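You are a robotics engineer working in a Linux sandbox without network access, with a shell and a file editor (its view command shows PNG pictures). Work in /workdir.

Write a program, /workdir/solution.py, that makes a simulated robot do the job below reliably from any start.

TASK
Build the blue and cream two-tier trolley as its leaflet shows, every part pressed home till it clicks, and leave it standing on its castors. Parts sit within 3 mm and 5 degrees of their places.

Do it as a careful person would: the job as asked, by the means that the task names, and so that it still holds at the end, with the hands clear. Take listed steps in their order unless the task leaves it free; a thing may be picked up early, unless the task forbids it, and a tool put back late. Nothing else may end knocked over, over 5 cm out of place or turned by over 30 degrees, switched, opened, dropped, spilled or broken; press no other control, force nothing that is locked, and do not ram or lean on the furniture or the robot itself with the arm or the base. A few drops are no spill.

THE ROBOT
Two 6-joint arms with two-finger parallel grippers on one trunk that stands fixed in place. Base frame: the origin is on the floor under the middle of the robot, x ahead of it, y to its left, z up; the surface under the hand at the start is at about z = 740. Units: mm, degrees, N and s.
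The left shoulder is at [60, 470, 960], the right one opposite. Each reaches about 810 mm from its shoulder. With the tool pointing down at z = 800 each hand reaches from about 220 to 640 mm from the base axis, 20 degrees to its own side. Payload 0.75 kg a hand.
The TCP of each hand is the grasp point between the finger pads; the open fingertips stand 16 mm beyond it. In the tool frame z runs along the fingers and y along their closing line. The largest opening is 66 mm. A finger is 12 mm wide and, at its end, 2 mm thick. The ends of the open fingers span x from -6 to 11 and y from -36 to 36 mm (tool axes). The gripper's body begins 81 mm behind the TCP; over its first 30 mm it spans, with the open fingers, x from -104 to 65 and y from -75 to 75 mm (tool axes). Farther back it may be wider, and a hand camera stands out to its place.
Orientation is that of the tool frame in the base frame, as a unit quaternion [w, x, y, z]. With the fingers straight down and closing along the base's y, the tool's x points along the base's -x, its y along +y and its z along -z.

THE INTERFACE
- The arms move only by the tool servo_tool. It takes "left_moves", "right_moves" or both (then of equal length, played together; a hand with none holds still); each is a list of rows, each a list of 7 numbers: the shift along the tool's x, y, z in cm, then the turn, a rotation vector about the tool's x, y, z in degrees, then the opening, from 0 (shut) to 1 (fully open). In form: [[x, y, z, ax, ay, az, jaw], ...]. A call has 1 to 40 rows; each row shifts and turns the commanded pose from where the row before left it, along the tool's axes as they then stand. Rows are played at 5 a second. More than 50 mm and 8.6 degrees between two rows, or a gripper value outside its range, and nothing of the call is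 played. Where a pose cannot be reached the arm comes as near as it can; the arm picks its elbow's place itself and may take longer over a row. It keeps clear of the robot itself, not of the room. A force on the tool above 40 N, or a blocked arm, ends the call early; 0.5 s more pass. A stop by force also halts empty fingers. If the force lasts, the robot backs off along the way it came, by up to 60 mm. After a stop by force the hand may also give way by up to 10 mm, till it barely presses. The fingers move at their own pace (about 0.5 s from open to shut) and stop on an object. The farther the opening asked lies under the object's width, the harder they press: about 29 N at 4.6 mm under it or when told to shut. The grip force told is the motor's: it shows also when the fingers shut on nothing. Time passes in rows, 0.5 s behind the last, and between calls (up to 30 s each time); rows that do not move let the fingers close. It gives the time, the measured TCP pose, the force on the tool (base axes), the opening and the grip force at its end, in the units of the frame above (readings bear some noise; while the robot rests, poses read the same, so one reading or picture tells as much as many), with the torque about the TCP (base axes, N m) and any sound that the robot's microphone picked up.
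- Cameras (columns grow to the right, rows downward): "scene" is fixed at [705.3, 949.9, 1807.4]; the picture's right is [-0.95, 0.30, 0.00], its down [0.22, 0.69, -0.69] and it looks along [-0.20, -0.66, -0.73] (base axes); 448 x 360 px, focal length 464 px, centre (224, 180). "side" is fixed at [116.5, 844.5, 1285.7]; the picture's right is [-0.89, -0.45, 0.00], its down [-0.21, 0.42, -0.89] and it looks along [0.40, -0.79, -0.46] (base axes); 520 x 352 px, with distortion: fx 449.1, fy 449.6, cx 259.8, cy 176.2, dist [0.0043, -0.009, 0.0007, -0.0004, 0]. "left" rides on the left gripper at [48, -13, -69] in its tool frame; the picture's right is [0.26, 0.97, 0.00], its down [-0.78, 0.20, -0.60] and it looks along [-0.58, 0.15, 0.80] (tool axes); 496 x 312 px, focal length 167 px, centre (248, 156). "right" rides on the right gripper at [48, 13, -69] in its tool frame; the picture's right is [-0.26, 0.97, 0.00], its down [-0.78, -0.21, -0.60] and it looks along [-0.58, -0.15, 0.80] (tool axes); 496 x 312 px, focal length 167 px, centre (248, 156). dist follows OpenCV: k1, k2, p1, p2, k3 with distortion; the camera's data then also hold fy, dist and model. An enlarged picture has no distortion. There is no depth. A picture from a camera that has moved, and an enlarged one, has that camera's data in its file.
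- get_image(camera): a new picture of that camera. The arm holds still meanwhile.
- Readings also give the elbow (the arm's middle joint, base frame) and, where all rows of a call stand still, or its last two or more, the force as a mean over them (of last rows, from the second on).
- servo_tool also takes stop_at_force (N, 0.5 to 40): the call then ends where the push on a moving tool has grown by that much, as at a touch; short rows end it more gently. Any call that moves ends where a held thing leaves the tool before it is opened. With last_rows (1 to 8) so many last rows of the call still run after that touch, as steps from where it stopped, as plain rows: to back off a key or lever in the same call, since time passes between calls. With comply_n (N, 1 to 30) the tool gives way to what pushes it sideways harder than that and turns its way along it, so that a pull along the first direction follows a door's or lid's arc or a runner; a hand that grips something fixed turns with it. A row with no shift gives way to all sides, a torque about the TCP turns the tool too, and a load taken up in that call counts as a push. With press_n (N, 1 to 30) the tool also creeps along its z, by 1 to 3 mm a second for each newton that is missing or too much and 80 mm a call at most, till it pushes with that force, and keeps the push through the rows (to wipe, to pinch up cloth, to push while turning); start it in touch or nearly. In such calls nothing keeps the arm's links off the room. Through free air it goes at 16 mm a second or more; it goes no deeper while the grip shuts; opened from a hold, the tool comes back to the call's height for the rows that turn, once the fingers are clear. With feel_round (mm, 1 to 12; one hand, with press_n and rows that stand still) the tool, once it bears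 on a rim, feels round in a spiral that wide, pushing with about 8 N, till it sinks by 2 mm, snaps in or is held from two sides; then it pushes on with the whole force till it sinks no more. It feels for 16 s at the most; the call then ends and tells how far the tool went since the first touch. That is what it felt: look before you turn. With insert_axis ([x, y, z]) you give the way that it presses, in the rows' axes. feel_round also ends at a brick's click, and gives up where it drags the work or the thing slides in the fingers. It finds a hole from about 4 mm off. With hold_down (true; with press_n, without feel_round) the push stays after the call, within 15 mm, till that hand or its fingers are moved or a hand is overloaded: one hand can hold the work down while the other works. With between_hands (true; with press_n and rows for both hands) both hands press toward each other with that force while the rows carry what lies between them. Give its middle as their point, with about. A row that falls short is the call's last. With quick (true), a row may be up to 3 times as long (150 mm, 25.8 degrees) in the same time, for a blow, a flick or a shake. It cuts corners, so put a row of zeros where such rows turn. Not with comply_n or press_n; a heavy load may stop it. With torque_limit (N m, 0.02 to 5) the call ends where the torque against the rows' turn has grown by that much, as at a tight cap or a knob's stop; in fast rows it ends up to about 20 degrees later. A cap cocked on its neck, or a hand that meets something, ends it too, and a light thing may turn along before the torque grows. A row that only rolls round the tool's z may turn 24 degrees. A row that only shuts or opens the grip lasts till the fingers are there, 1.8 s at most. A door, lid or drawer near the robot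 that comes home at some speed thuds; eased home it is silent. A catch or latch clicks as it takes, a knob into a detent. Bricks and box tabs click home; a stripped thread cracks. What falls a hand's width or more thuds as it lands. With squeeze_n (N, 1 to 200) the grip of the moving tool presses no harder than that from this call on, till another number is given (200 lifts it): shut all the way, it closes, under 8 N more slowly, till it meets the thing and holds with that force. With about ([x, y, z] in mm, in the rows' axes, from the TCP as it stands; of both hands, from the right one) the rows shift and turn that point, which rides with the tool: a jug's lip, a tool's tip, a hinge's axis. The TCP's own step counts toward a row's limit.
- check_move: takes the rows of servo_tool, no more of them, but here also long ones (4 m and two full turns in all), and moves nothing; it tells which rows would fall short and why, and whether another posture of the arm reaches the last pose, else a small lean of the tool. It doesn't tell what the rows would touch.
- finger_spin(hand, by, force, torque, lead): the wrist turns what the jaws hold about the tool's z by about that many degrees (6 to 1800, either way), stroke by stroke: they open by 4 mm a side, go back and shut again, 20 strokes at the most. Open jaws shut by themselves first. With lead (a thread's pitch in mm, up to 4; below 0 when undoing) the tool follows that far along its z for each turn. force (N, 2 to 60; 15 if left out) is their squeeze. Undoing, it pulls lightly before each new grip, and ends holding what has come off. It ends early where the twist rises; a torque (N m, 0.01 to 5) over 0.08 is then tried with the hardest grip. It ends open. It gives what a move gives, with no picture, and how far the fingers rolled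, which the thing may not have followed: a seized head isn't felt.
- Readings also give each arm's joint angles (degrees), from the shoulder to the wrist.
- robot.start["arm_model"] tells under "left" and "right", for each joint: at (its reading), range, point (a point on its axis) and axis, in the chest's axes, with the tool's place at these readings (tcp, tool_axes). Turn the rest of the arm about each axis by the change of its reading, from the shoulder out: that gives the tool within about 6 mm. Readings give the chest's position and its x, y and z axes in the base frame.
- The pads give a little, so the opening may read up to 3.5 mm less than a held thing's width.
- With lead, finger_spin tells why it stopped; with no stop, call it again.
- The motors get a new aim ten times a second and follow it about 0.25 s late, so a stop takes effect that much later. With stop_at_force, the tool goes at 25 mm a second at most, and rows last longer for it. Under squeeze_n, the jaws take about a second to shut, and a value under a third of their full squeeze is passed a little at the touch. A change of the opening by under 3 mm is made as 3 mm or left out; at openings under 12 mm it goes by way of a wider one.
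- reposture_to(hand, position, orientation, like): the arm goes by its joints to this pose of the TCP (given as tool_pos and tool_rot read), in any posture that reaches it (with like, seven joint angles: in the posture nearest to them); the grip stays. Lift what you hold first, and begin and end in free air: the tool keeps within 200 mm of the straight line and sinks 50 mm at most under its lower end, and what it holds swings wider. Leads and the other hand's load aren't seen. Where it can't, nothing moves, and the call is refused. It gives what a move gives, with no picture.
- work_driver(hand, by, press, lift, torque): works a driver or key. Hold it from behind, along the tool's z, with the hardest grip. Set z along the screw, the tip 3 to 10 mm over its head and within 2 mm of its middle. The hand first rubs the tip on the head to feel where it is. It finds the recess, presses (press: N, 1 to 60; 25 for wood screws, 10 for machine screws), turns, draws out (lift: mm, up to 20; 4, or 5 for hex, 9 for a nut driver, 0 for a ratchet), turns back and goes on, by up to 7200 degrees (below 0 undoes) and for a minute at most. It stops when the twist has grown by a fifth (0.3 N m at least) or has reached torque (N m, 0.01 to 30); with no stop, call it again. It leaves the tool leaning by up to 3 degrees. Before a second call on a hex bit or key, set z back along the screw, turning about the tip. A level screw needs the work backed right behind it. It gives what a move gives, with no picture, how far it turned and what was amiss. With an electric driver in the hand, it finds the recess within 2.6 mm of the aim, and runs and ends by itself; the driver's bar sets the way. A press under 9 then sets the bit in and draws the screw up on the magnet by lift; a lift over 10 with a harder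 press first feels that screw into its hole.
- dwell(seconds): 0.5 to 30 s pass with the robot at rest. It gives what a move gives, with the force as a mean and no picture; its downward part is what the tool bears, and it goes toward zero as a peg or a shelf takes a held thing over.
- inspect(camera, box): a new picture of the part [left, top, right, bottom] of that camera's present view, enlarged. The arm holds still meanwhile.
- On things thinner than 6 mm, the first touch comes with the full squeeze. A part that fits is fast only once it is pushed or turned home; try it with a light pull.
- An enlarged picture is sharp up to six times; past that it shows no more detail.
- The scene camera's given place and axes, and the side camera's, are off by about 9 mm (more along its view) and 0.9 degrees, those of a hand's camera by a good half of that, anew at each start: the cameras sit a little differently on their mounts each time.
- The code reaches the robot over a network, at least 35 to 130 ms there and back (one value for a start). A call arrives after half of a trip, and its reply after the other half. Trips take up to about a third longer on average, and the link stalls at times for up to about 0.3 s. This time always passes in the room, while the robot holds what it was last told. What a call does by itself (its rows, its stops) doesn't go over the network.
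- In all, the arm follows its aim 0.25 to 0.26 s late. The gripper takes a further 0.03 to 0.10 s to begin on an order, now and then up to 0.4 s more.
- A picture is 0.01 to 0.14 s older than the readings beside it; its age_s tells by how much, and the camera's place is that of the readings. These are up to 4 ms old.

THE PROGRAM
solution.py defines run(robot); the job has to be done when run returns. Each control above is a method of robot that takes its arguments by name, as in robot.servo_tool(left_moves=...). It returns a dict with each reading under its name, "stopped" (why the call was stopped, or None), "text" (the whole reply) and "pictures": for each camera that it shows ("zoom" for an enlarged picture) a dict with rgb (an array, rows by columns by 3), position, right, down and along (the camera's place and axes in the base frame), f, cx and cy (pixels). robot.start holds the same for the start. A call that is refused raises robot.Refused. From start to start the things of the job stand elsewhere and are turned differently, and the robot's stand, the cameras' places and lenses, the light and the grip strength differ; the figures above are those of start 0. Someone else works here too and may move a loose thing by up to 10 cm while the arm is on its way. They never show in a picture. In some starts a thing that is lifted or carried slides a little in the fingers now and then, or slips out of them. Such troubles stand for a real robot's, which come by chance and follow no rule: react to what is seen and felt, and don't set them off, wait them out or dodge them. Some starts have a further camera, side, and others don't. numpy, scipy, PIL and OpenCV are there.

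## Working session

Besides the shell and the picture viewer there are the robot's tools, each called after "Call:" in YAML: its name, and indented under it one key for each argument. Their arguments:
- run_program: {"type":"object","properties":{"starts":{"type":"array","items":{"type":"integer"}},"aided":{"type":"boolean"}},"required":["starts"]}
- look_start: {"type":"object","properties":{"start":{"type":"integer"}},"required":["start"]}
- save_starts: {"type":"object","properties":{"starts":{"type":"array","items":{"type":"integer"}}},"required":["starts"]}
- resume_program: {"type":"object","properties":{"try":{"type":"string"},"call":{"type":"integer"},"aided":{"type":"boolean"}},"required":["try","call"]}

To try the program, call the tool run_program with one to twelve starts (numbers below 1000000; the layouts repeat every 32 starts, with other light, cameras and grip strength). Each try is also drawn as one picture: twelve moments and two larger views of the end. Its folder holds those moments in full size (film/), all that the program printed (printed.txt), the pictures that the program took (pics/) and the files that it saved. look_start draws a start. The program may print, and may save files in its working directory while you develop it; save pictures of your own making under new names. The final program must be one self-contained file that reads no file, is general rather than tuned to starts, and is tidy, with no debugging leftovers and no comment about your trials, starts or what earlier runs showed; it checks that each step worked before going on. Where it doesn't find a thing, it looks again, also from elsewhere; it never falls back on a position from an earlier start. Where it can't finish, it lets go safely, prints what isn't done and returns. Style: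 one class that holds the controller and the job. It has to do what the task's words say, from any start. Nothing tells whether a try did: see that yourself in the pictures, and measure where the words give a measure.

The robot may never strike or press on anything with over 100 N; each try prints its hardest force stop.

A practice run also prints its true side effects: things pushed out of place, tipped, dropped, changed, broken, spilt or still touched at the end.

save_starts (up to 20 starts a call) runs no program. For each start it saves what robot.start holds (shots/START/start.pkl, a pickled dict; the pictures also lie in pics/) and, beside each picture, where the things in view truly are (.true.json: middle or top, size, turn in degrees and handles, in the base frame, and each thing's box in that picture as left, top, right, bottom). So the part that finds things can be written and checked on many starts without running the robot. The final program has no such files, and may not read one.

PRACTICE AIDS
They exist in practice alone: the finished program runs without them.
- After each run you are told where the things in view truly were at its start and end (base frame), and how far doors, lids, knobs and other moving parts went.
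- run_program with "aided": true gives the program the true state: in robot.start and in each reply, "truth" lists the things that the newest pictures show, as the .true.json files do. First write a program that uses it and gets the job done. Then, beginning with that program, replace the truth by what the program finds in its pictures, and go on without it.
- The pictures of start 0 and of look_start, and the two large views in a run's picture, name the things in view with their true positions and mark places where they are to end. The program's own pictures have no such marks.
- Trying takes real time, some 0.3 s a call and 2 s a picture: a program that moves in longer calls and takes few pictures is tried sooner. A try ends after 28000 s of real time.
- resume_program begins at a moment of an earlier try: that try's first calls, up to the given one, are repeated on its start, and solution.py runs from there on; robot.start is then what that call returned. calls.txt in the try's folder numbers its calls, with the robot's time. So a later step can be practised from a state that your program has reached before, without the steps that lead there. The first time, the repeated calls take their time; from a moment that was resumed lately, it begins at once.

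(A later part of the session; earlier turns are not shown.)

```bash
cd /workdir; cat src/50_control.py
```

```text
class TrolleyBuilder:
    """The controller of both arms and the job."""

    def __init__(self, robot):
        self.robot, self.reading = robot, robot.start
        self.arms = {hand: Record(
            shoulder=np.add(robot.start["arm_model"][hand]["point"][1], robot.start["chest position"]),
            offsets=np.zeros(6), base=np.eye(4), eye=camera_mount(hand), command=None, sense=np.ones(6),
            opening=OPENING, hold=None, inside=None, escape=None, load=NO_LOAD,
            gain=np.ones(3, np.float32)) for hand in HANDS}
        self.focal = robot.start["pictures"]["left"]["f"]
        self.solids, self.trays, self.parts = {"platform": box(np.eye(4), PLATFORM)}, {}, {}
        self.fitted = {kind: set() for kind in SHAPES}
        for hand, arm in self.arms.items():
            arm.base = shift(arm.shoulder)
            self.solids[hand] = box(shift(arm.shoulder - 100 * Z), [200, 200, 260])
        self.snaps, self.stacked, self.site, self.spots, self.relays = 0, False, None, None, []
        self.random = np.random.default_rng(0)

    @staticmethod
    def expect(condition, trouble):
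        if not condition:
            raise RuntimeError(trouble)

    # ------------------------------------------------------------ readings and kinematics

    def call(self, control, **arguments):
        self.reading = getattr(self.robot, control)(**arguments)
        for line in self.reading["text"].splitlines():
            if line.startswith("heard"):
                self.snaps += line.count("snap") + line.count("click") - line.count("pop")
        return not self.reading["stopped"]

    def joints(self, hand):
        """The joint readings, sharpened by the finer reading of the tool's place."""
        q = np.delete(self.reading[hand + "_joint angles"], 2) * JOINT_SIGN[hand]
        miss = self.reading[hand + "_tool_pos"] - self.arms[hand].shoulder - chain(q)[2][:3, 3]
        return q + np.linalg.pinv(jacobian(q, np.zeros(3)), 1e-2) @ miss

    def forward(self, hand, q):
        arm = self.arms[hand]
        return arm.base @ chain(q + arm.offsets)[2]

    def pose(self, hand):
        return self.forward(hand, self.joints(hand))

    def width(self, hand):
        return self.reading[hand + "_grip_width"]

    def inverse(self, hand, T, near=None):
        """Joint angles for tool poses, with the wrist nearest to a posture; nan where there are none."""
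        arm = self.arms[hand]
        near = self.joints(hand) if near is None else near
        both = np.array([unchain(inv(arm.base) @ T, flip) - arm.offsets for flip in (1, -1)])
        both[~allowed(both)] = np.nan
        way = np.nan_to_num(np.abs(both - near).sum(-1), nan=np.inf)
        return np.where((way[0] <= way[1])[..., None], both[0], both[1])

    # ------------------------------------------------------------ room

    def body(self, hand, q, opening=None, load=None):
        """Centres and radii of the spheres that cover the forearm, the hand and its load."""
        arm = self.arms[hand]
        spheres = np.r_[hand_spheres(hand, self.width(hand) if opening is None else opening),
                        arm.load if load is None else load]
        elbow, wrist, T = chain(q + arm.offsets)
        along = np.linspace(0, 1, 7)[:, None]
        forearm = place(arm.base, wrist[..., None, :] * (1 - along) + elbow[..., None, :] * along)
        return (np.concatenate([place(arm.base @ T, spheres[:, :3]), forearm], -2),
                np.r_[spheres[:, 3], np.full(7, 45)])

    def room(self, hand, q, opening=None, load=None, ignore=()):
        """The gap that each posture leaves to the table, the things on it and the other arm."""
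        gap = np.full(len(q), -np.inf)
        valid = ~np.isnan(q).any(-1)
        if not valid.any():
            return gap
        centres, radii = self.body(hand, q[valid], opening, load)
        least = np.full(centres.shape[:2], 100.0) if "table" in ignore else centres[..., 2] - TABLE + 3
        low, high = centres.min(0), centres.max(0)
        for name, solid in self.solids.items():
            close = box_distance(solid, (low + high) / 2) - norm(high - low) / 2 - radii < 30
            if name not in ignore and close.any():
                least[:, close] = np.minimum(least[:, close], box_distance(solid, centres[:, close]))
        if "arm" not in ignore:
            others, sizes = self.body(OTHER[hand], self.joints(OTHER[hand]))
            apart, index = cKDTree(others).query(centres[:, ::3], distance_upper_bound=150)
            least[:, ::3] = np.minimum(least[:, ::3], apart - np.r_[sizes, 0][index] - 25)
        gap[valid] = np.minimum((least - radii).min(-1), 30)
        return gap

    def way_room(self, hand, a, b, margin):
        """Whether the straight way between two postures is free; its ends may be tighter."""
        steps = int(np.abs((b - a) * [3, 3, 2, 1, 1, 0.7]).max() / 4) + 3
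        gap = self.room(hand, np.linspace(a, b, steps))
        ramp = np.arange(steps) * 2.0
        return (gap >= np.minimum(margin, np.minimum(gap[0] + ramp, gap[-1] + ramp[::-1]) - 2)).all()

    def detours(self, hand, q, margin):
        """Postures in free air that the arm can go to straight from q."""
        T = self.forward(hand, q)
        x, y, z, back = grid((0, -50), (0, 70 * SIDE[hand]), (0, 50, 140), (0, 90))[:, 1:]
        moves = frame(p=np.c_[x, y, z]) @ T @ shift(-np.outer(back, Z))
        options = np.r_[self.inverse(hand, moves, q), [self.home(hand)],
                        q + self.random.normal(size=(20, 6)) * [15, 15, 15, 20, 25, 20] - [0, 20, 0, 0, 0, 0]]
        options = options[allowed(options) & (np.abs(options[:, 4]) > 10) & (self.room(hand, options) > margin / 2)]
        return [via for via in options if self.way_room(hand, q, via, margin)]

    def route(self, hand, goal):
        """Postures that lead to the goal through free air, or None. It grows ways from both ends until two meet."""
        outward, inward, tried = [[self.joints(hand)]], [[goal]], set()
        for margin in np.repeat([12, 6, 2], 4):
            lengths = [np.array([norm(np.diff(way, axis=0)).sum() for way in ways]) for ways in (outward, inward)]
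            gaps = norm(np.array([way[-1] for way in outward])[:, None] - [way[-1] for way in inward])
            order = zip(*np.unravel_index(np.argsort(np.add.outer(*lengths) + 1.2 * gaps, axis=None), gaps.shape))
            for a, b in [pair for pair in order if (*pair, margin) not in tried][:80]:
                tried.add((a, b, margin))
                if self.way_room(hand, outward[a][-1], inward[b][-1], margin):
                    return outward[a][1:] + inward[b][::-1]
            for ways in (outward, inward):
                way = ways[self.random.integers(len(ways))]
                ways += [way + [via] for via in self.detours(hand, way[-1], margin)]
        return None

    def effort(self, hand, ways):
        """The strain of following each way, a row of tool poses, with the better bend of the wrist."""
        arm = self.arms[hand]
        return np.min([strain(unchain(inv(arm.base) @ ways, flip) - arm.offsets).max(-1) for flip in (1, -1)], 0)

    def plan(self, hand, ways, cost=0, margin=0, **room):
        """The best of several ways, each a row of tool poses, that the arm can follow; or None."""
        arm = self.arms[hand]
        q = np.concatenate([unchain(inv(arm.base) @ ways, flip) - arm.offsets for flip in (1, -1)])
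        cost = (np.tile(cost + np.zeros(len(ways)), 2) + strain(q).max(1)
                + 0.02 * np.abs(q[:, 0] - self.joints(hand)).sum(1))
        cost[np.isnan(cost) | (np.abs(q - np.roll(q, 1, 1))[:, 1:] > 50).any((1, 2))] = np.inf
        order, best = np.argsort(cost)[:np.isfinite(cost).sum()], None
        for some in np.array_split(order, len(order) * q.shape[1] // 150 + 1):
            if len(some) == 0 or (best and cost[some[0]] > best.cost):
                break
            gap = self.room(hand, q[some].reshape(-1, 6), **room).reshape(len(some), -1) - margin
            tight = 20 * np.exp(-np.abs(gap.min(1)) / 3) + 20 * np.exp(-np.abs(gap[:, 0]) / 5)
            total = np.where(gap.min(1) > 0, cost[some] + tight, np.inf)
            i = some[total.argmin()]
            if total.min() < (best.cost if best else np.inf):
                best = Record(hand=hand, index=i % len(ways), poses=ways[i % len(ways)], q=q[i], cost=total.min())
        return best

    # ------------------------------------------------------------ motion

    @staticmethod
    def home(hand):
        return np.array([-15.0 * SIDE[hand], -25, 105, 0, 85, 0])

    def swing(self, hand, q):
        """Goes straight through joint space, and so learns again what the arm is commanded to."""
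        arm = self.arms[hand]
        sense = np.tanh((q - self.joints(hand)) / 0.3)
        command = command_for(q, sense)
        T = chain(command)[2]
        done = self.call("reposture_to", hand=hand, position=(T[:3, 3] + arm.shoulder).tolist(),
                         orientation=np.roll(Rotation.from_matrix(T[:3, :3]).as_quat(), 1).tolist(),
                         like=np.insert(command * JOINT_SIGN[hand], 2, 0).tolist())
        arm.command, arm.sense = command if done else None, sense
        return done

    def travel(self, hand, goal):
        """Takes the hand through free air to a posture. False if there is no way or something stopped it."""
        pending = self.route(hand, goal)
        for _ in range(40 if pending else 0):
            try:
                if not self.swing(hand, pending[0]):
                    break
                pending.pop(0)
                if not pending:
                    return True
            except self.robot.Refused:
                start = self.joints(hand)
                share = min((0.5, 0.35, 0.65), key=lambda s: abs(start[4] + s * (pending[0] - start)[4]) < 12)
                pending.insert(0, start + share * (pending[0] - start))
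        return False

    def park(self, *hands):
        """Takes the hands out of the way; if one is hemmed in, it goes after the other."""
        for hand in hands * 2:
            if np.abs(self.joints(hand) - self.home(hand)).max() > 5:
                self.travel(hand, self.home(hand))
        self.expect(all(np.abs(self.joints(hand) - self.home(hand)).max() < 10 for hand in hands), "an arm is hemmed in")

    def play(self, commands, **options):
        """Plays equally long lists of joint commands, each from the arm's present one. False if stopped."""
        q = np.array([[self.arms[hand].command, *commands[hand]] for hand in commands])
        needed = np.r_[True, (np.abs(np.diff(q, axis=1))[..., :3] > 0.1).any((0, 2))] | (np.arange(q.shape[1]) % 2 == 0)
        needed[-1] = True
        aims = chain(q[:, needed])[2]
        steps = inv(aims[:, :-1]) @ aims[:, 1:]
        turns = norm(rotvec(steps[..., :3, :3].reshape(-1, 3, 3))).reshape(steps.shape[:2])
        parts = np.maximum(turns / 5, norm(steps[..., :3, 3]) / 25).max(0).astype(int) + 1
        rows = {}
        for hand, moves in zip(commands, steps):
            pieces = [np.r_[[np.eye(4)], between(np.eye(4), move, n)] for move, n in zip(moves, parts)]
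            moves = np.concatenate([inv(p[:-1]) @ p[1:] for p in pieces] + [[np.eye(4)] * 2])
            rows[hand] = np.c_[moves[:, :3, 3] / 10, rotvec(moves[:, :3, :3]),
                               np.full(len(moves), self.arms[hand].opening / OPENING)].tolist()
        done = all(self.call("servo_tool", **{h + "_moves": rows[h][first:first + 40] for h in rows}, **options)
                   for first in range(0, parts.sum() + 2, 40))
        for hand in commands:
            self.arms[hand].command = commands[hand][-1] if done else None
        return done

    def follow(self, paths, forces=None, point=None, **options):
        """Takes one or both hands through equally long lists of poses. False if the call was stopped.

        With forces, a point of the tool exerts one of them at each pose. Wherever a joint turns round,
        a row of its own first takes up the joint's friction. Poses beyond the reach are drawn in.
        """
        commands = {}
        for hand, poses in paths.items():
            arm, q = self.arms[hand], self.joints(hand)
            if arm.command is None:
                self.swing(hand, q)
            last, drift = arm.command, np.clip(arm.command - command_for(q, arm.sense), -1.5, 1.5)
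            commands[hand] = []
            for i, T in enumerate(inv(arm.base) @ poses):
                wrist = place(T, -HAND * Z)
                T = shift(unit(wrist) * min(REACH - norm(wrist), 0)) @ T
                goal = min((unchain(T, flip) - arm.offsets for flip in (1, -1)), key=lambda g: np.abs(g - q).sum())
                sense = np.where(np.abs(goal - q) > STILL, np.sign(goal - q), arm.sense)
                load = 0 if forces is None else torques(goal + arm.offsets, point, forces[i])
                before, after = command_for(goal, arm.sense, load) + drift, command_for(goal, sense, load) + drift
                commands[hand] += [last + after - before, after]
                last, q, arm.sense = after, goal, sense
        return self.play(commands, **options)

    def glide(self, goals, step=10, **options):
        """Moves one or both hands along straight lines, by about step mm a row."""
        ways = [inv(self.pose(hand)) @ T for hand, T in goals.items()]
        n = int(max(max(norm(T[:3, 3]) / step, norm(rotvec(T[:3, :3])) / 4) for T in ways)) + 1
        return self.follow({hand: between(self.pose(hand), T, n) for hand, T in goals.items()}, **options)

    def eased(self, hand, T, point, weights):
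        """A pose that brings a point of the tool to its place at T, and spares the stiff joints a reversal.

        The weights tell how many mm a degree about each of the tool's axes is worth.
        """
        q = self.joints(hand)
        moves = inv(self.pose(hand)) @ np.r_[self.forward(hand, q + 0.01 * np.eye(6)), [T]]
        effects = np.c_[place(moves, point) - point, rotvec(moves[:, :3, :3]) * weights]
        options = []
        for free in product((1, 0), repeat=3):
            J = effects[:6].T / 0.01 * [*free, 1, 1, 1]
            change = np.linalg.solve(J.T @ J + 0.02 * np.eye(6), J.T @ effects[6])
            turned = (change * self.arms[hand].sense < -STILL)[:3]
            options.append((norm(J @ change - effects[6]) ** 2 + turned @ [0.4, 1.2, 1.2], change))
        return self.forward(hand, q + min(options, key=lambda option: option[0])[1])

    def creep(self, hand, poses, point, weights=0.6):
        """Takes a point of the tool through close poses, with a fresh reading before each."""
        return all(self.follow({hand: [self.eased(hand, T, point, weights)]}, comply_n=30) for T in poses)

    def settle(self, hand, T, point=np.zeros(3), tolerance=0.4, weights=0.6):
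        """Glides to a pose in free air and corrects what is left over. False if it doesn't get there."""
        def miss():
            left = inv(T) @ self.pose(hand)
            return np.hypot(norm(place(left, point) - point), weights / 2 * norm(rotvec(left[:3, :3])))

        if miss() > 4 and not self.glide({hand: T}, 6, comply_n=30):
            return False
        for _ in range(5):
            if not tolerance < miss() < 15 or not self.creep(hand, [T], point, weights):
                break
        return miss() < 5

    def grip(self, hands, opening, **options):
        """Opens or shuts the fingers of a hand, or of several, to an opening in mm."""
        hands = [hands] if hands in HANDS else hands
        for hand in hands:
            self.arms[hand].opening = opening
        self.call("servo_tool", **{h + "_moves": [[0] * 6 + [opening / OPENING]] * 2 for h in hands}, **options)

    # ------------------------------------------------------------ looking

    def picture(self, hand, target=None, size=None):
        """A picture from a hand; with a target, enlarged to take in size mm around it."""
        self.call("dwell", seconds=0.5)
        q = self.joints(hand)
        T = self.forward(hand, q) @ self.arms[hand].eye
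        if target is None:
            reply = self.robot.get_image(camera=hand)
        else:
            p = place(inv(T), target)
            half = IMAGE_SIZE / 2 * np.clip(size * self.focal / p[2] / IMAGE_SIZE[1], 1 / 6, 1)
            middle = np.clip(IMAGE_SIZE / 2 + self.focal * p[:2] / p[2], half, IMAGE_SIZE - half)
            reply = self.robot.inspect(camera=hand, box=[int(v) for v in (*middle - half, *middle + half)])
        shot = reply["pictures"][hand if target is None else "zoom"]
        return Record(rgb=shot["rgb"] * self.arms[hand].gain, f=shot["f"], centre=np.array([shot["cx"], shot["cy"]]),
                      T=T, q=q, hand=hand, fingers=[(self.pose(each), self.width(each)) for each in HANDS])

    def covered(self, view, names=()):
        """The pixels that show a finger or one of the named solids."""
        mask = np.zeros(view.rgb.shape[:2], np.uint8)
        for (tool, opening), side, sections in product(view.fingers, (1, -1), zip(FINGER, FINGER[1:])):
            points = place(tool, [[x, side * (opening / 2 + y), z] for z, *span, thick in sections
                                  for x, y in product(span, (-1, thick))])
            if place(inv(view.T), points)[:, 2].max() > 40:
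                paint(mask, project(view, points))
        for name in set(names) & set(self.solids):
            ends = corners(self.solids[name], 1)
            points = (ends[:, None, None] + (ends[:, None] - ends[:, None, None]) * np.linspace(0, 1, 12)[:, None])
            points = points.reshape(-1, 3)
            points = points[place(inv(view.T), points)[:, 2] > 40]
            if len(points):
                paint(mask, project(view, points))
        return mask > 0

    def hidden(self, hand, eyes, target, ignore=()):
        """Whether a solid or the other hand stands between each eye and the target."""
        way = unit(eyes - target)[:, None] * np.arange(10, 150, 5)[:, None] + target
        centres, radii = self.body(OTHER[hand], self.joints(OTHER[hand]), load=NO_LOAD)
        blocked = (norm(way[:, :, None] - centres) < radii).any((1, 2))
        for name, solid in self.solids.items():
            if name not in ignore:
                blocked |= (box_distance(solid, way) < 4).any(1)
        return blocked

    def viewpoints(self, hand, target, distance, direction=Z, ignore=(), avoid=()):
        """Yields free postures whose camera sees the target from about that direction and distance."""
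        arm = self.arms[hand]
        bearing = heading(target - arm.shoulder)
        yaw, tilt, roll, far = grid(range(-90, 91, 30), (-30, -15, 0, 15, 30, 45, 60), (-60, -30, 0, 30, 60),
                                    (1, 1.3, 1.7))
        R = pointing(bearing + yaw, tilt, roll)
        sight = R @ unit([-0.25, 0.08 * SIDE[hand], 0.97])
        eyes = target - sight * (distance * far)[:, None]
        q = self.inverse(hand, frame(R, eyes - R @ arm.eye[:3, 3]))
        cost = (np.degrees(np.arccos(np.clip(-sight @ unit(direction), -1, 1))) + 50 * (far - 1)
                + 0.04 * np.abs(q - self.joints(hand)).sum(1) + 0.08 * np.abs(q[:, 3]) + 200 * (np.abs(q[:, 4]) < 15))
        for view in avoid:
            cost += 90 * np.clip(1 - norm(unit(view.T[:3, 3] - target) + sight) / 0.65, 0, 1)
        order = np.argsort(cost)[:np.isfinite(cost).sum()]
        for some in np.array_split(order, len(order) // 40 + 1):
            good = some[(self.room(hand, q[some]) > 20) & ~self.hidden(hand, eyes[some], target, ignore)]
            yield from q[good[:1]]

    def look(self, hand, target, distance, size=None, **wishes):
        """Goes to a viewpoint and takes a picture there; None if it gets to none."""
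        for _, q in zip(range(3), self.viewpoints(hand, np.asarray(target, float), distance, **wishes)):
            if self.travel(hand, q):
                return self.picture(hand, target if size else None, size)
        return None

    def look_round(self, count, hand, target, distance, size=None, **wishes):
        """Up to so many pictures of a target, from different sides."""
        views = []
        for _ in range(count):
            view = self.look(hand, target, distance, size, avoid=views, **wishes)
            views += [view] if view else []
        return views
```

```bash
cd /workdir; cat src/60_survey.py
```

```text
    # ------------------------------------------------------------ calibration

    def sight_blue_tray(self):
        """The rough pose of the blue tray, which lies upside down."""
        plane = frame(about(2, 90) @ about(0, 180), [0, 0, TABLE + TRAY[2]])
        for y, hand in product((0, 150, -150), HANDS):
            view = self.look(hand, [450, y, TABLE], 380, direction=[-0.5, 0.3 * SIDE[hand], 1])
            found = None
            if view:
                _, _, stats, middles = cv2.connectedComponentsWithStats((blueness(view.rgb) > 0).astype(np.uint8))
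                for blob in 1 + np.argsort(-stats[1:, 4])[:2]:
                    found = found or find_pattern(view, plane @ shift([*onto(view, plane, middles[[blob]])[0], 0]))
            self.park(hand)
            if found and len(found.points) > 50:
                return level(found.T, TABLE + TRAY[2])
        raise RuntimeError("the blue tray is not to be seen")

    def pattern_views(self, hand, tray):
        """Sightings of the tray's pattern from many postures."""
        arm, s, sightings = self.arms[hand], SIDE[hand], []
        for yaw, tilt, roll, distance in CALIBRATION_VIEWS:
            R = pointing(s * yaw, tilt, s * roll)
            eye = tray[:3, 3] + [-30, 50 * s, 0] - distance * R @ unit([-0.15, 0, 1])
            T = frame(R, eye - R @ arm.eye[:3, 3])
            T[2, 3] = max(T[2, 3], TABLE + 130)
            q = self.inverse(hand, shift(unit(arm.shoulder - T[:3, 3]) * np.arange(0, 200, 10)[:, None]) @ T)
            q = q[(q[:, 2] > 38) & (np.abs(q[:, 4]) > 12) & (self.room(hand, q) > 25)]
            if len(q) and self.travel(hand, q[0]):
                found = find_pattern(self.picture(hand), tray)
                if found and len(found.points) > 35 and found.lead > 1.5:
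                    sightings.append(found)
        self.park(hand)
        return sightings

    def calibrate(self):
        """Fits joint offsets, shoulder places and camera mounts to views of the blue tray."""
        for _ in range(3):
            tray = self.sight_blue_tray()
            self.solids["blue"] = tray_box(tray)
            self.solids["leaflet"] = box(shift([tray[0, 3] + 200, 0, TABLE]), [200, 2000, 700])
            sightings = {hand: self.pattern_views(hand, tray) for hand in HANDS}
            if min(map(len, sightings.values())) < 7:
                continue

            def model(x, hand):
                x = x[3:21] if hand == "left" else x[21:]
                return x[:6], shift(self.arms[hand].shoulder) @ twist(x[6:12]), camera_mount(hand) @ twist(x[12:])

            def moved(x):
                return tray @ shift([*x[:2], 0]) @ turn(2, x[2])

            def misses(x):
                result = []
                for hand in HANDS:
                    offsets, base, eye = model(x, hand)
                    by_arm = base @ chain(np.array([f.view.q for f in sightings[hand]]) + offsets)[2]
                    by_sight = moved(x) @ np.array([inv(f.T) @ f.view.T for f in sightings[hand]]) @ inv(eye)
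                    miss = inv(by_sight) @ by_arm
                    result.append(np.c_[miss[:, :3, 3], 4 * rotvec(miss[:, :3, :3])])
                return np.concatenate(result)

            prior = np.repeat([0.08, 0.08, 1.0, 0.04, 0.6, 0.08], 3)
            x = fit(lambda x: misses(x).ravel(), np.zeros(39), np.r_[0, 0, 0, prior, prior],
                    (200, 50, 10, 4, 2, 1.5, 1.5))
            if (np.abs(misses(x)).max(1) < 1.5).mean() > 0.8:
                for hand, arm in self.arms.items():
                    arm.offsets, arm.base, arm.eye = model(x, hand)
                    self.balance(hand, sightings[hand])
                self.note("cal", [len(s) for s in sightings.values()], np.sqrt((misses(x) ** 2).mean(0)), np.abs(misses(x)).max(), moved(x)[:3, 3])
                self.set_tray("blue", moved(x))
                return [found.view for hand in HANDS for found in sightings[hand]]
        raise RuntimeError("the arms could not be calibrated")

    def balance(self, hand, sightings):
        """Takes a camera's colour cast from the blue tray, and brings the sightings' views up to date."""
        arm, colours = self.arms[hand], []
        for found in sightings:
            beside = place(found.T, flat(found.points + PITCH / 2)[np.abs(found.points).max(1) < 60])
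            u, v = np.clip(project(found.view, beside).astype(int), 0, IMAGE_SIZE - 1).T
            colours.append(found.view.rgb[v, u])
        colour = np.median(np.vstack(colours), 0)
        gain = (TRAY_BLUE * colour[1] / colour).astype(np.float32)
        arm.gain = arm.gain * gain
        for view in (found.view for found in sightings):
            view.rgb, view.T = view.rgb * gain, self.forward(hand, view.q) @ arm.eye
            view.fingers = [(self.forward(hand, view.q), OPENING)]

    def set_tray(self, name, T):
        """Notes where a tray is, and with it all that is fitted to it."""
        poses = {name: T}
        if self.stacked:
            poses = {"blue": T @ shift(-Z * STOREY * (name == "cream")), "cream": T @ shift(Z * STOREY * (name == "blue"))}
        self.trays.update(poses)
        for name, T in poses.items():
            self.solids[name] = tray_box(T)
            for (kind, (tray, height, size)), corner in product(FITTED.items(), range(4)):
                self.solids.pop(f"{name} {kind} {corner}", None)
                if tray == name and corner in self.fitted[kind]:
                    self.solids[f"{name} {kind} {corner}"] = box(T @ shift(SOCKETS[corner] + Z * height), size)

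    def trolley(self):
        """The names of the solids that make up the trolley so far."""
        return [name for name in self.solids if name.split()[0] in ("blue", "cream")[:1 + self.stacked]]

    def note(self, *what):
        pass

    # ------------------------------------------------------------ the table from above

    def layers(self, views, plane, extent, hide=()):
        """The views laid on a plane at 2 mm a pixel; nan where one doesn't show the plane well."""
        u, v = np.meshgrid(*(np.arange(-e, e, 2.0) for e in extent))
        points, result = place(plane, np.stack([u, v, 0 * u], -1)), []
        for view in views:
            marked = Record(**{**vars(view), "rgb": np.dstack([view.rgb, self.covered(view, hide)]).astype(np.float32)})
            image, seen = rectify(marked, plane, extent, 0.5)
            sight = view.T[:3, 3] - points
            seen &= (image[..., 3] == 0) & (sight @ plane[:3, 2] > 0.55 * norm(sight))
            result.append(np.where(seen[..., None], image[..., :3], np.float32(np.nan)))
        return np.array(result), points

    def chart(self, views, height, hide=()):
        """The table from above, sharp at a height: the median of the views, and each pixel's place."""
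        layers, points = self.layers(views, shift([500, 0, TABLE + height]), (300, 760), hide)
        count = np.isfinite(layers[..., 0]).sum(0)
        median = np.take_along_axis(np.sort(layers, 0), (np.maximum(count, 1) - 1)[None, ..., None] // 2, 0)[0]
        return Record(rgb=np.nan_to_num(median), points=points, count=count)

    def scan(self, again=0):
        """Pictures of the whole table from above; each time again from other places."""
        views = []
        for hand in HANDS:
            self.open(hand)
            for x, y in ((340, 100), (340, 380), (560, 450), (600, 200)):
                target = np.array([x, y * SIDE[hand], TABLE]) + min(again, 1) * self.random.normal(size=3) * [40, 60, 0]
                views.append(self.look(hand, target, 300, ignore=self.solids))
            self.park(hand)
        return [view for view in views if view]

    def open(self, hand):
        if self.width(hand) < OPENING - 6:
            self.grip(hand, OPENING)

    def find_leaflet(self, views):
        """Puts the leaflet, which stands behind the blue tray, among the solids."""
        chart, tray = self.chart(views, 0, ["blue"]), self.trays["blue"][:3, 3]
        red, green, _ = hues(chart.rgb, 0.5)
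        paper = ((np.abs(red) < 0.1) & (np.abs(green) < 0.16) & (chart.count > 0)).astype(np.uint8)
        paper = cv2.morphologyEx(paper, cv2.MORPH_OPEN, np.ones((9, 4))) > 0
        paper &= (chart.points[..., 0] > tray[0]) & (np.abs(chart.points[..., 1] - tray[1]) < 160)
        rows = np.flatnonzero(paper.any(1))
        if len(rows) < 40:
            return
        x, y, _ = chart.points[rows, paper.argmax(1)[rows]].T
        a, b = fit(lambda p: x - np.median(x) - p[0] - p[1] * (y - tray[1]) / 100, [0, 0], [0, 0], (30, 10, 5, 3, 3))
        foot = frame(about(2, -np.degrees(np.arctan(b / 100))), [np.median(x) + a - 2, tray[1], TABLE])
        along = np.arange(-350, 350, 2.0)
        u, v = ((place(foot, np.c_[0 * along + 10, along, 0 * along]) - chart.points[0, 0])[:, :2] / 2).astype(int).T
        wood = np.convolve(red[np.clip(v, 0, len(red) - 1), np.clip(u, 0, red.shape[1] - 1)] > 0.13, np.ones(7), "same") > 6
        low, high = along[wood & (along < -100)].max(initial=-350), along[wood & (along > 100)].min(initial=350)
        foot = foot @ shift(Y * (low + high) / 2)

        def blur(lean):
            face = foot @ turn(1, lean - 90) @ shift(X * 90)
            light = self.layers(views, face, (70, 140))[0].sum(-1)
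            light = light[np.isfinite(light).mean((1, 2)) > 0.1]
            light /= np.nanmedian(light, (1, 2), keepdims=True)
            return np.nanmean(np.abs(light[:, None] - light))

        lean = min(range(4, 36, 2), key=blur) - 2
        self.solids["leaflet"] = box(foot @ turn(1, lean) @ shift([100, 0, 150]), [200, high - low, 380])
        self.note("leaflet", foot[:3, 3], heading(foot[:3, 0]), high - low, lean)

    def find_blocks(self, views):
        """Puts the wooden blocks among the solids; each shows a row of four holes."""
        for name, (pitch, size) in BLOCKS.items():
            chart = self.chart(views, size[2], ["rest", "rail 55", "rail -55"])
            red, _, light = hues(chart.rgb, 1.2)
            dark = 1 - light / cv2.morphologyEx(light, cv2.MORPH_CLOSE, np.ones((11, 11)))
            dark *= cv2.erode((red > 0.12).astype(np.uint8), np.ones((9, 9)))
            dark = np.minimum(dark, 0.3)

            def holes(yaw):
                spots = sum(bar(4, 4, yaw, 60, (k * pitch / 2, 0)) for k in (-1.5, -0.5, 0.5, 1.5))
                ground = bar(size[0] / 2 - 4, size[1] / 2 - 4, yaw, 60)
                return spots / spots.sum() - 2 * ground / ground.sum()

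            score, yaw = best_turns(dark, holes, range(0, 180, 3))
            at = np.unravel_index(score.argmax(), score.shape)
            self.note(name, score[at], chart.points[at], yaw[at])
            if score[at] > 0.06:
                self.solids[name] = box(frame(about(2, yaw[at]), chart.points[at] - Z * size[2] / 2), size)

    def find_tubes(self, views):
        """Poses of the tubes that lie level on their rest or on the table, the clearest first."""
        def kernel(yaw):
            core = bar(TUBE_LENGTH / 2, 5, yaw, 54)
            rim = bar(TUBE_LENGTH / 2 + 12, 15, yaw, 54) - bar(TUBE_LENGTH / 2 + 2, 8, yaw, 54)
            return core / core.sum() - 1.5 * rim / rim.sum()

        charts = [self.chart(views, height, self.trolley() + ["cream", "leaflet"]) for height in TUBE_HEIGHTS]
        creams = [np.float32((creamness(chart.rgb) + 1) / 2 * (chart.count > 0)) for chart in charts]
        score, yaw = map(np.array, zip(*(best_turns(cream, kernel, range(-90, 90, 2)) for cream in creams)))
        points, tubes = np.array([chart.points for chart in charts]), []
        if "rest" in self.solids:
            score[np.equal(box_distance(self.solids["rest"], points) < 20, [[[False]], [[True]]])] *= 0.8
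        while score.max() > 0.45 and len(tubes) + len(self.fitted["tube"]) < 4:
            at = np.unravel_index(score.argmax(), score.shape)
            T = frame(about(2, yaw[at]) @ about(1, 90), points[at])
            self.note("tube", score[at], points[at], yaw[at])
            score[box_distance(box(T, [60, 30, 310]), points) < 0] = 0
            tubes.append(T @ shift(-MIDDLE["tube"]))
        return tubes

    def find_stray_tubes(self, views):
        """Poses that tubes may have, however they lie: rows of points that look thin and cream from all sides."""
        points = np.float32(np.mgrid[250:740:3.5, -620:560:3.5, TABLE + 2:TABLE + 100:4].reshape(3, -1).T)
        votes, seen = np.zeros((2, len(points)))
        for view in views:
            light = hues(view.rgb)[2]
            thin = (creamness(view.rgb, 0.13) > 0) & (light > 1.1 * cv2.morphologyEx(light, cv2.MORPH_OPEN, np.ones((17, 17))))
            thin = cv2.morphologyEx(np.uint8(thin), cv2.MORPH_OPEN, np.ones((3, 3))) > 0
            clear = ~self.covered(view, [name for name in self.trolley() if name != "blue"] + ["cream", "leaflet"])
            clear &= thin | ~self.covered(view, ["blue"])
            u, v = np.clip(project(view, points) + 1, 0, IMAGE_SIZE + 1).astype(int).T
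            votes += np.pad(thin & clear, 1)[v, u]
            seen += np.pad(clear, 1)[v, u]
        worth = np.where(votes > 1, 2.5 * votes - 1.5 * seen, 0)
        points, worth, tubes = points[worth > 0], worth[worth > 0], []
        while len(tubes) < 3 and (T := find_rod(points, worth, self.random)) is not None:
            self.note("stray", place(T, MIDDLE["tube"]), heading(T[:3, 2]), slope(T))
            apart = box_distance(part_box("tube", T), points) > 20
            points, worth, tubes = points[apart], worth[apart], tubes + [T]
        return tubes

    def list_tubes(self, tubes):
        """Lists those of the tubes that aren't known yet, and puts the rest that bears them among the solids."""
        for T in tubes:
            if all(box_distance(self.solids[name], place(T, MIDDLE["tube"])) > 15 for name in self.loose("tube")):
                self.register("tube", place(T, MIDDLE["tube"]), T)
        borne = np.array([T for T in tubes if T[2, 3] == TABLE + TUBE_HEIGHTS[0]])
        if len(borne) < 2:
            return
        middles, known = place(borne, MIDDLE["tube"]), self.solids.get("rest")
        if known is None or (np.abs(place(inv(known.T), middles))[:, :2].min(0) > [25, known.half[1]]).any():
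            rest = frame(about(2, heading(borne[0, :3, 2])), [*middles.mean(0)[:2], TABLE])
            width = 184 + TUBE_PITCH * (4 - len(borne))
            self.solids["rest"] = box(rest, [150, width, 8])
            for x in (55, -55):
                self.solids[f"rail {x}"] = box(rest @ shift(X * x), [21, width, 48])

    def find_cream_tray(self, views):
        """Looks for the cream tray on the table. True if it was found."""
        chart = self.chart(views, 10, ["blue", "leaflet"])
        cream = cv2.blur(creamness(chart.rgb) * (chart.count > 0), (70, 70))
        for _ in range(3):
            point = chart.points[np.unravel_index(cream.argmax(), cream.shape)]
            if self.locate_tray("cream", shift([*point[:2], TABLE]), self.nearer(point)):
                return True
            cream[norm(chart.points - point) < 150] = -1
        return False

    def find_blue_things(self, views):
        """Lists the small blue things on the table that aren't known yet, with a guess at their kind."""
        chart = self.chart(views, 10, self.trolley() + self.measured() + ["cream", "leaflet"])
        known = [part.point for part in self.parts.values() if part.T is None]
        blue = cv2.morphologyEx((blueness(chart.rgb) > 0).astype(np.uint8), cv2.MORPH_OPEN, np.ones((3, 3)))
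        count, labels = cv2.connectedComponents(blue)
        for blob in (labels == label for label in range(1, count)):
            area, light = 4 * blob.sum(), np.median(chart.rgb[blob][:, 1])
            point = chart.points[blob].mean(0)
            if 100 < area < 5000 and all(norm(point - other) > 20 for other in known):
                self.register("castor" if area > 6.5 * light and len(self.fitted["castor"]) < 4 else "cap", point)
                self.note("thing", point, area, light)

    def find_table(self, views):
        """Finds the table's front and left edges, and keeps places well within them."""
        chart = self.chart(views, 0)
        wood = cv2.morphologyEx((hues(chart.rgb, 1)[0] > 0.13).astype(np.uint8), cv2.MORPH_OPEN, np.ones((7, 7)))
        x, y = chart.points[0, :, 0], chart.points[:, 0, 1]
        front = np.median(x[wood[np.abs(y) < 300].argmax(1)])
        left = np.median(y[::-1][wood[::-1, (x > front + 10) & (x < front + 200)].argmax(0)])
        self.spots = flat(grid(np.arange(front + 35, 620, 10), np.arange(-400, left - 40, 10)).T, TABLE)
        self.note("table", front, left)

    def register(self, kind, point, T=None):
        """Puts a loose part on the list and among the solids."""
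        name = next(name for name in (f"part {i}" for i in range(999)) if name not in self.parts)
        self.parts[name] = Record(kind=kind, point=point, T=T)
        size = [44, 44, 104] if kind == "castor" else [24, 24, 40]
        self.solids[name] = box(shift([*point[:2], TABLE]), size) if T is None else part_box(kind, T)
        return name

    def forget(self, name):
        del self.parts[name], self.solids[name]

    def loose(self, kind):
        return [name for name, part in self.parts.items() if part.kind == kind]

    def measured(self):
        """The names of the castors and caps on the table whose pose is known."""
        return [name for name, part in self.parts.items() if part.kind != "tube" and part.T is not None]

    def survey(self):
        """Calibrates the arms and finds everything on the table."""
        views = self.calibrate() + self.scan()
        self.find_trolley()
        self.find_leaflet(views)
        self.expect(self.find_cream_tray(views) or self.find_cream_tray(self.scan(1)), "the cream tray is not to be seen")
        self.list_tubes(self.find_tubes(views))
        self.find_blocks(views)
        self.find_blue_things(views)
        self.find_table(views)
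        self.site = self.choose_site()

    def nearer(self, point):
        """The hand whose shoulder is nearer to a point."""
        return min(HANDS, key=lambda hand: norm(point - self.arms[hand].shoulder))

    def locate_tray(self, name, guess, hand):
        """Measures a tray that lies level at about the guess. True if its pattern was seen so."""
        floor, seen = shift(Z * FLOOR * (guess[2, 2] > 0)), []
        while len(seen) < 3 and (view := self.look(hand, guess[:3, 3], 230, ignore=[name], avoid=seen)):
            seen.append(view)
            found = find_pattern(view, guess @ floor)
            if found and len(found.points) > 35 and found.lead > 1:
                self.note("tray", name, len(found.points), found.T[:3, 3], found.T[:3, 2], heading(found.T[:3, 0]))
                if np.abs(place(found.T @ inv(floor), SOCKETS)[:, 2] - guess[2, 3]).max() < 8:
                    self.set_tray(name, level(found.T, guess[2, 3]))
                    return True
        return False

    def find_trolley(self):
        """Measures the trolley's top tray. If need be it looks around, and tries a bare tray either way up."""
        name = "cream" if self.stacked else "blue"
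        guesses = [self.trays[name]]
        if len(self.fitted["castor"]) == 4 and not self.fitted["tube"]:
            guesses = [level(T, TABLE + (CASTOR_HEIGHT if T[2, 2] > 0 else TRAY[2])) for T in guesses[0] @ turn(0, np.array([0, 180]))]
        for aside, guess in product(([0, 0, 0], [0, -90, 0], [0, 90, 0], [-90, 0, 0]), guesses):
            hand = self.nearer(guess[:3, 3] + aside)
            self.park(OTHER[hand])
            if self.locate_tray(name, shift(aside) @ guess, hand):
                return
        raise RuntimeError("the trolley is not to be seen standing")

    # ------------------------------------------------------------ parts from close by

    def read(self, view, kind, hide=()):
        """Adds to a view what shows a part of that kind on the table."""
        view.evidence = creamness(view.rgb, 0.145) if kind == "tube" else partness(view.rgb)
        view.covered = self.covered(view, self.trolley() + list(hide))
        view.edges = edge_points(view.evidence, view.covered)
        return view

    def measure(self, name, hand):
        """Looks closely at a castor or cap. Its new name on the list, or None if nothing is there."""
        point = self.parts[name].point
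        for _ in range(3):
            views = self.look_round(3, hand, point, 160, 120, ignore=[name])
            self.forget(name)
            views = [self.read(view, "castor", self.measured()) for view in views]
            matches = [match_part(views, kind, point) for kind in RESTS if views and len(self.fitted[kind]) < 4]
            if not any(matches):
                return None
            best = max(filter(None, matches), key=lambda found: (found.sure, found.area))
            self.note("examine", best.kind, best.sure, best.merit, best.point, best.T[:3, 2], best.T[:3, 1])
            name, point = self.register(best.kind, best.point, best.T if best.sure else None), best.point
            if best.sure:
                self.find_blue_things(views)
                return name
        self.forget(name)
        return None

    def examine(self, name, hand):
        """Measures a castor or cap and its neighbours, by that hand if it is near enough. Returns as measure does."""
        if norm(self.parts[name].point - self.arms[hand].shoulder) > 680:
            hand = self.nearer(self.parts[name].point)
        self.park(OTHER[hand])
        name = self.measure(name, hand)
        for other, part in list(self.parts.items()) if name else ():
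            if part.T is None and norm(part.point - self.parts[name].point) < 70:
                self.measure(other, hand)
        return name

    def find(self, kind, hand):
        """The name of a castor or cap, as near to that hand as there is one, freshly measured."""
        for again in range(4):
            for _ in range(12):
                names = [name for name, part in self.parts.items() if part.kind == kind or again and part.T is None]
                if not names:
                    break
                name = self.examine(min(names, key=lambda name: norm(self.parts[name].point - self.arms[hand].shoulder)), hand)
                if name and self.parts[name].kind == kind:
                    return name
            for name in self.measured() if again else ():
                self.forget(name)
            self.find_blue_things(self.scan(again))
        raise RuntimeError(f"no further {kind} is to be found")

    def measure_tube(self, name):
        """Looks at a tube from above and from both sides. Its new name on the list, or None if it isn't there."""
        part, hand = self.parts[name], self.nearer(self.parts[name].point)
        self.park(OTHER[hand])
        self.open(hand)
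        views = [self.look(hand, part.point, 250, direction=Z + aside * part.T[:3, 1], ignore=self.solids) for aside in (0.7, 0, -0.7)]
        views = [self.read(view, "tube", ["cream"]) for view in views if view]
        self.forget(name)
        if not views:
            return None
        fits = [fit_outline(views, part.T @ shift(Y * aside), "tube", [0.3, 10, 10, 10, 0.1, 1], (5, 3, 2, 1.5))
                for aside in (0, -6, 6)]
        T = max(fits + [part.T], key=lambda T: agreement(views, T, "tube"))
        if agreement(views, T, "tube") < 0.65:
            strays = [T for T in self.find_stray_tubes(views) if norm(place(T, MIDDLE["tube"]) - part.point) < 70]
            T = max(strays + [T], key=lambda T: agreement(views, T, "tube") - 0.1 * any(T is stray for stray in strays))
        self.note("tube fit", agreement(views, T, "tube"), support(views, T, "tube"), place(T, MIDDLE["tube"]), place(T, MIDDLE["tube"]) - part.point, slope(T))
        return self.register("tube", place(T, MIDDLE["tube"]), T) if agreement(views, T, "tube") > 0.4 else None

    def find_tube(self):
        """The name of the loose tube that lies nearest to the trolley's site, freshly measured."""
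        views = []
        for again in range(5):
            for name in sorted(self.loose("tube"), key=lambda name: norm(self.parts[name].point - self.site[:3, 3])):
                if name := self.measure_tube(name):
                    return name
            views += self.scan(again)
            self.list_tubes(self.find_tubes(views) + self.find_stray_tubes(views))
        raise RuntimeError("no further tube is to be found")
```

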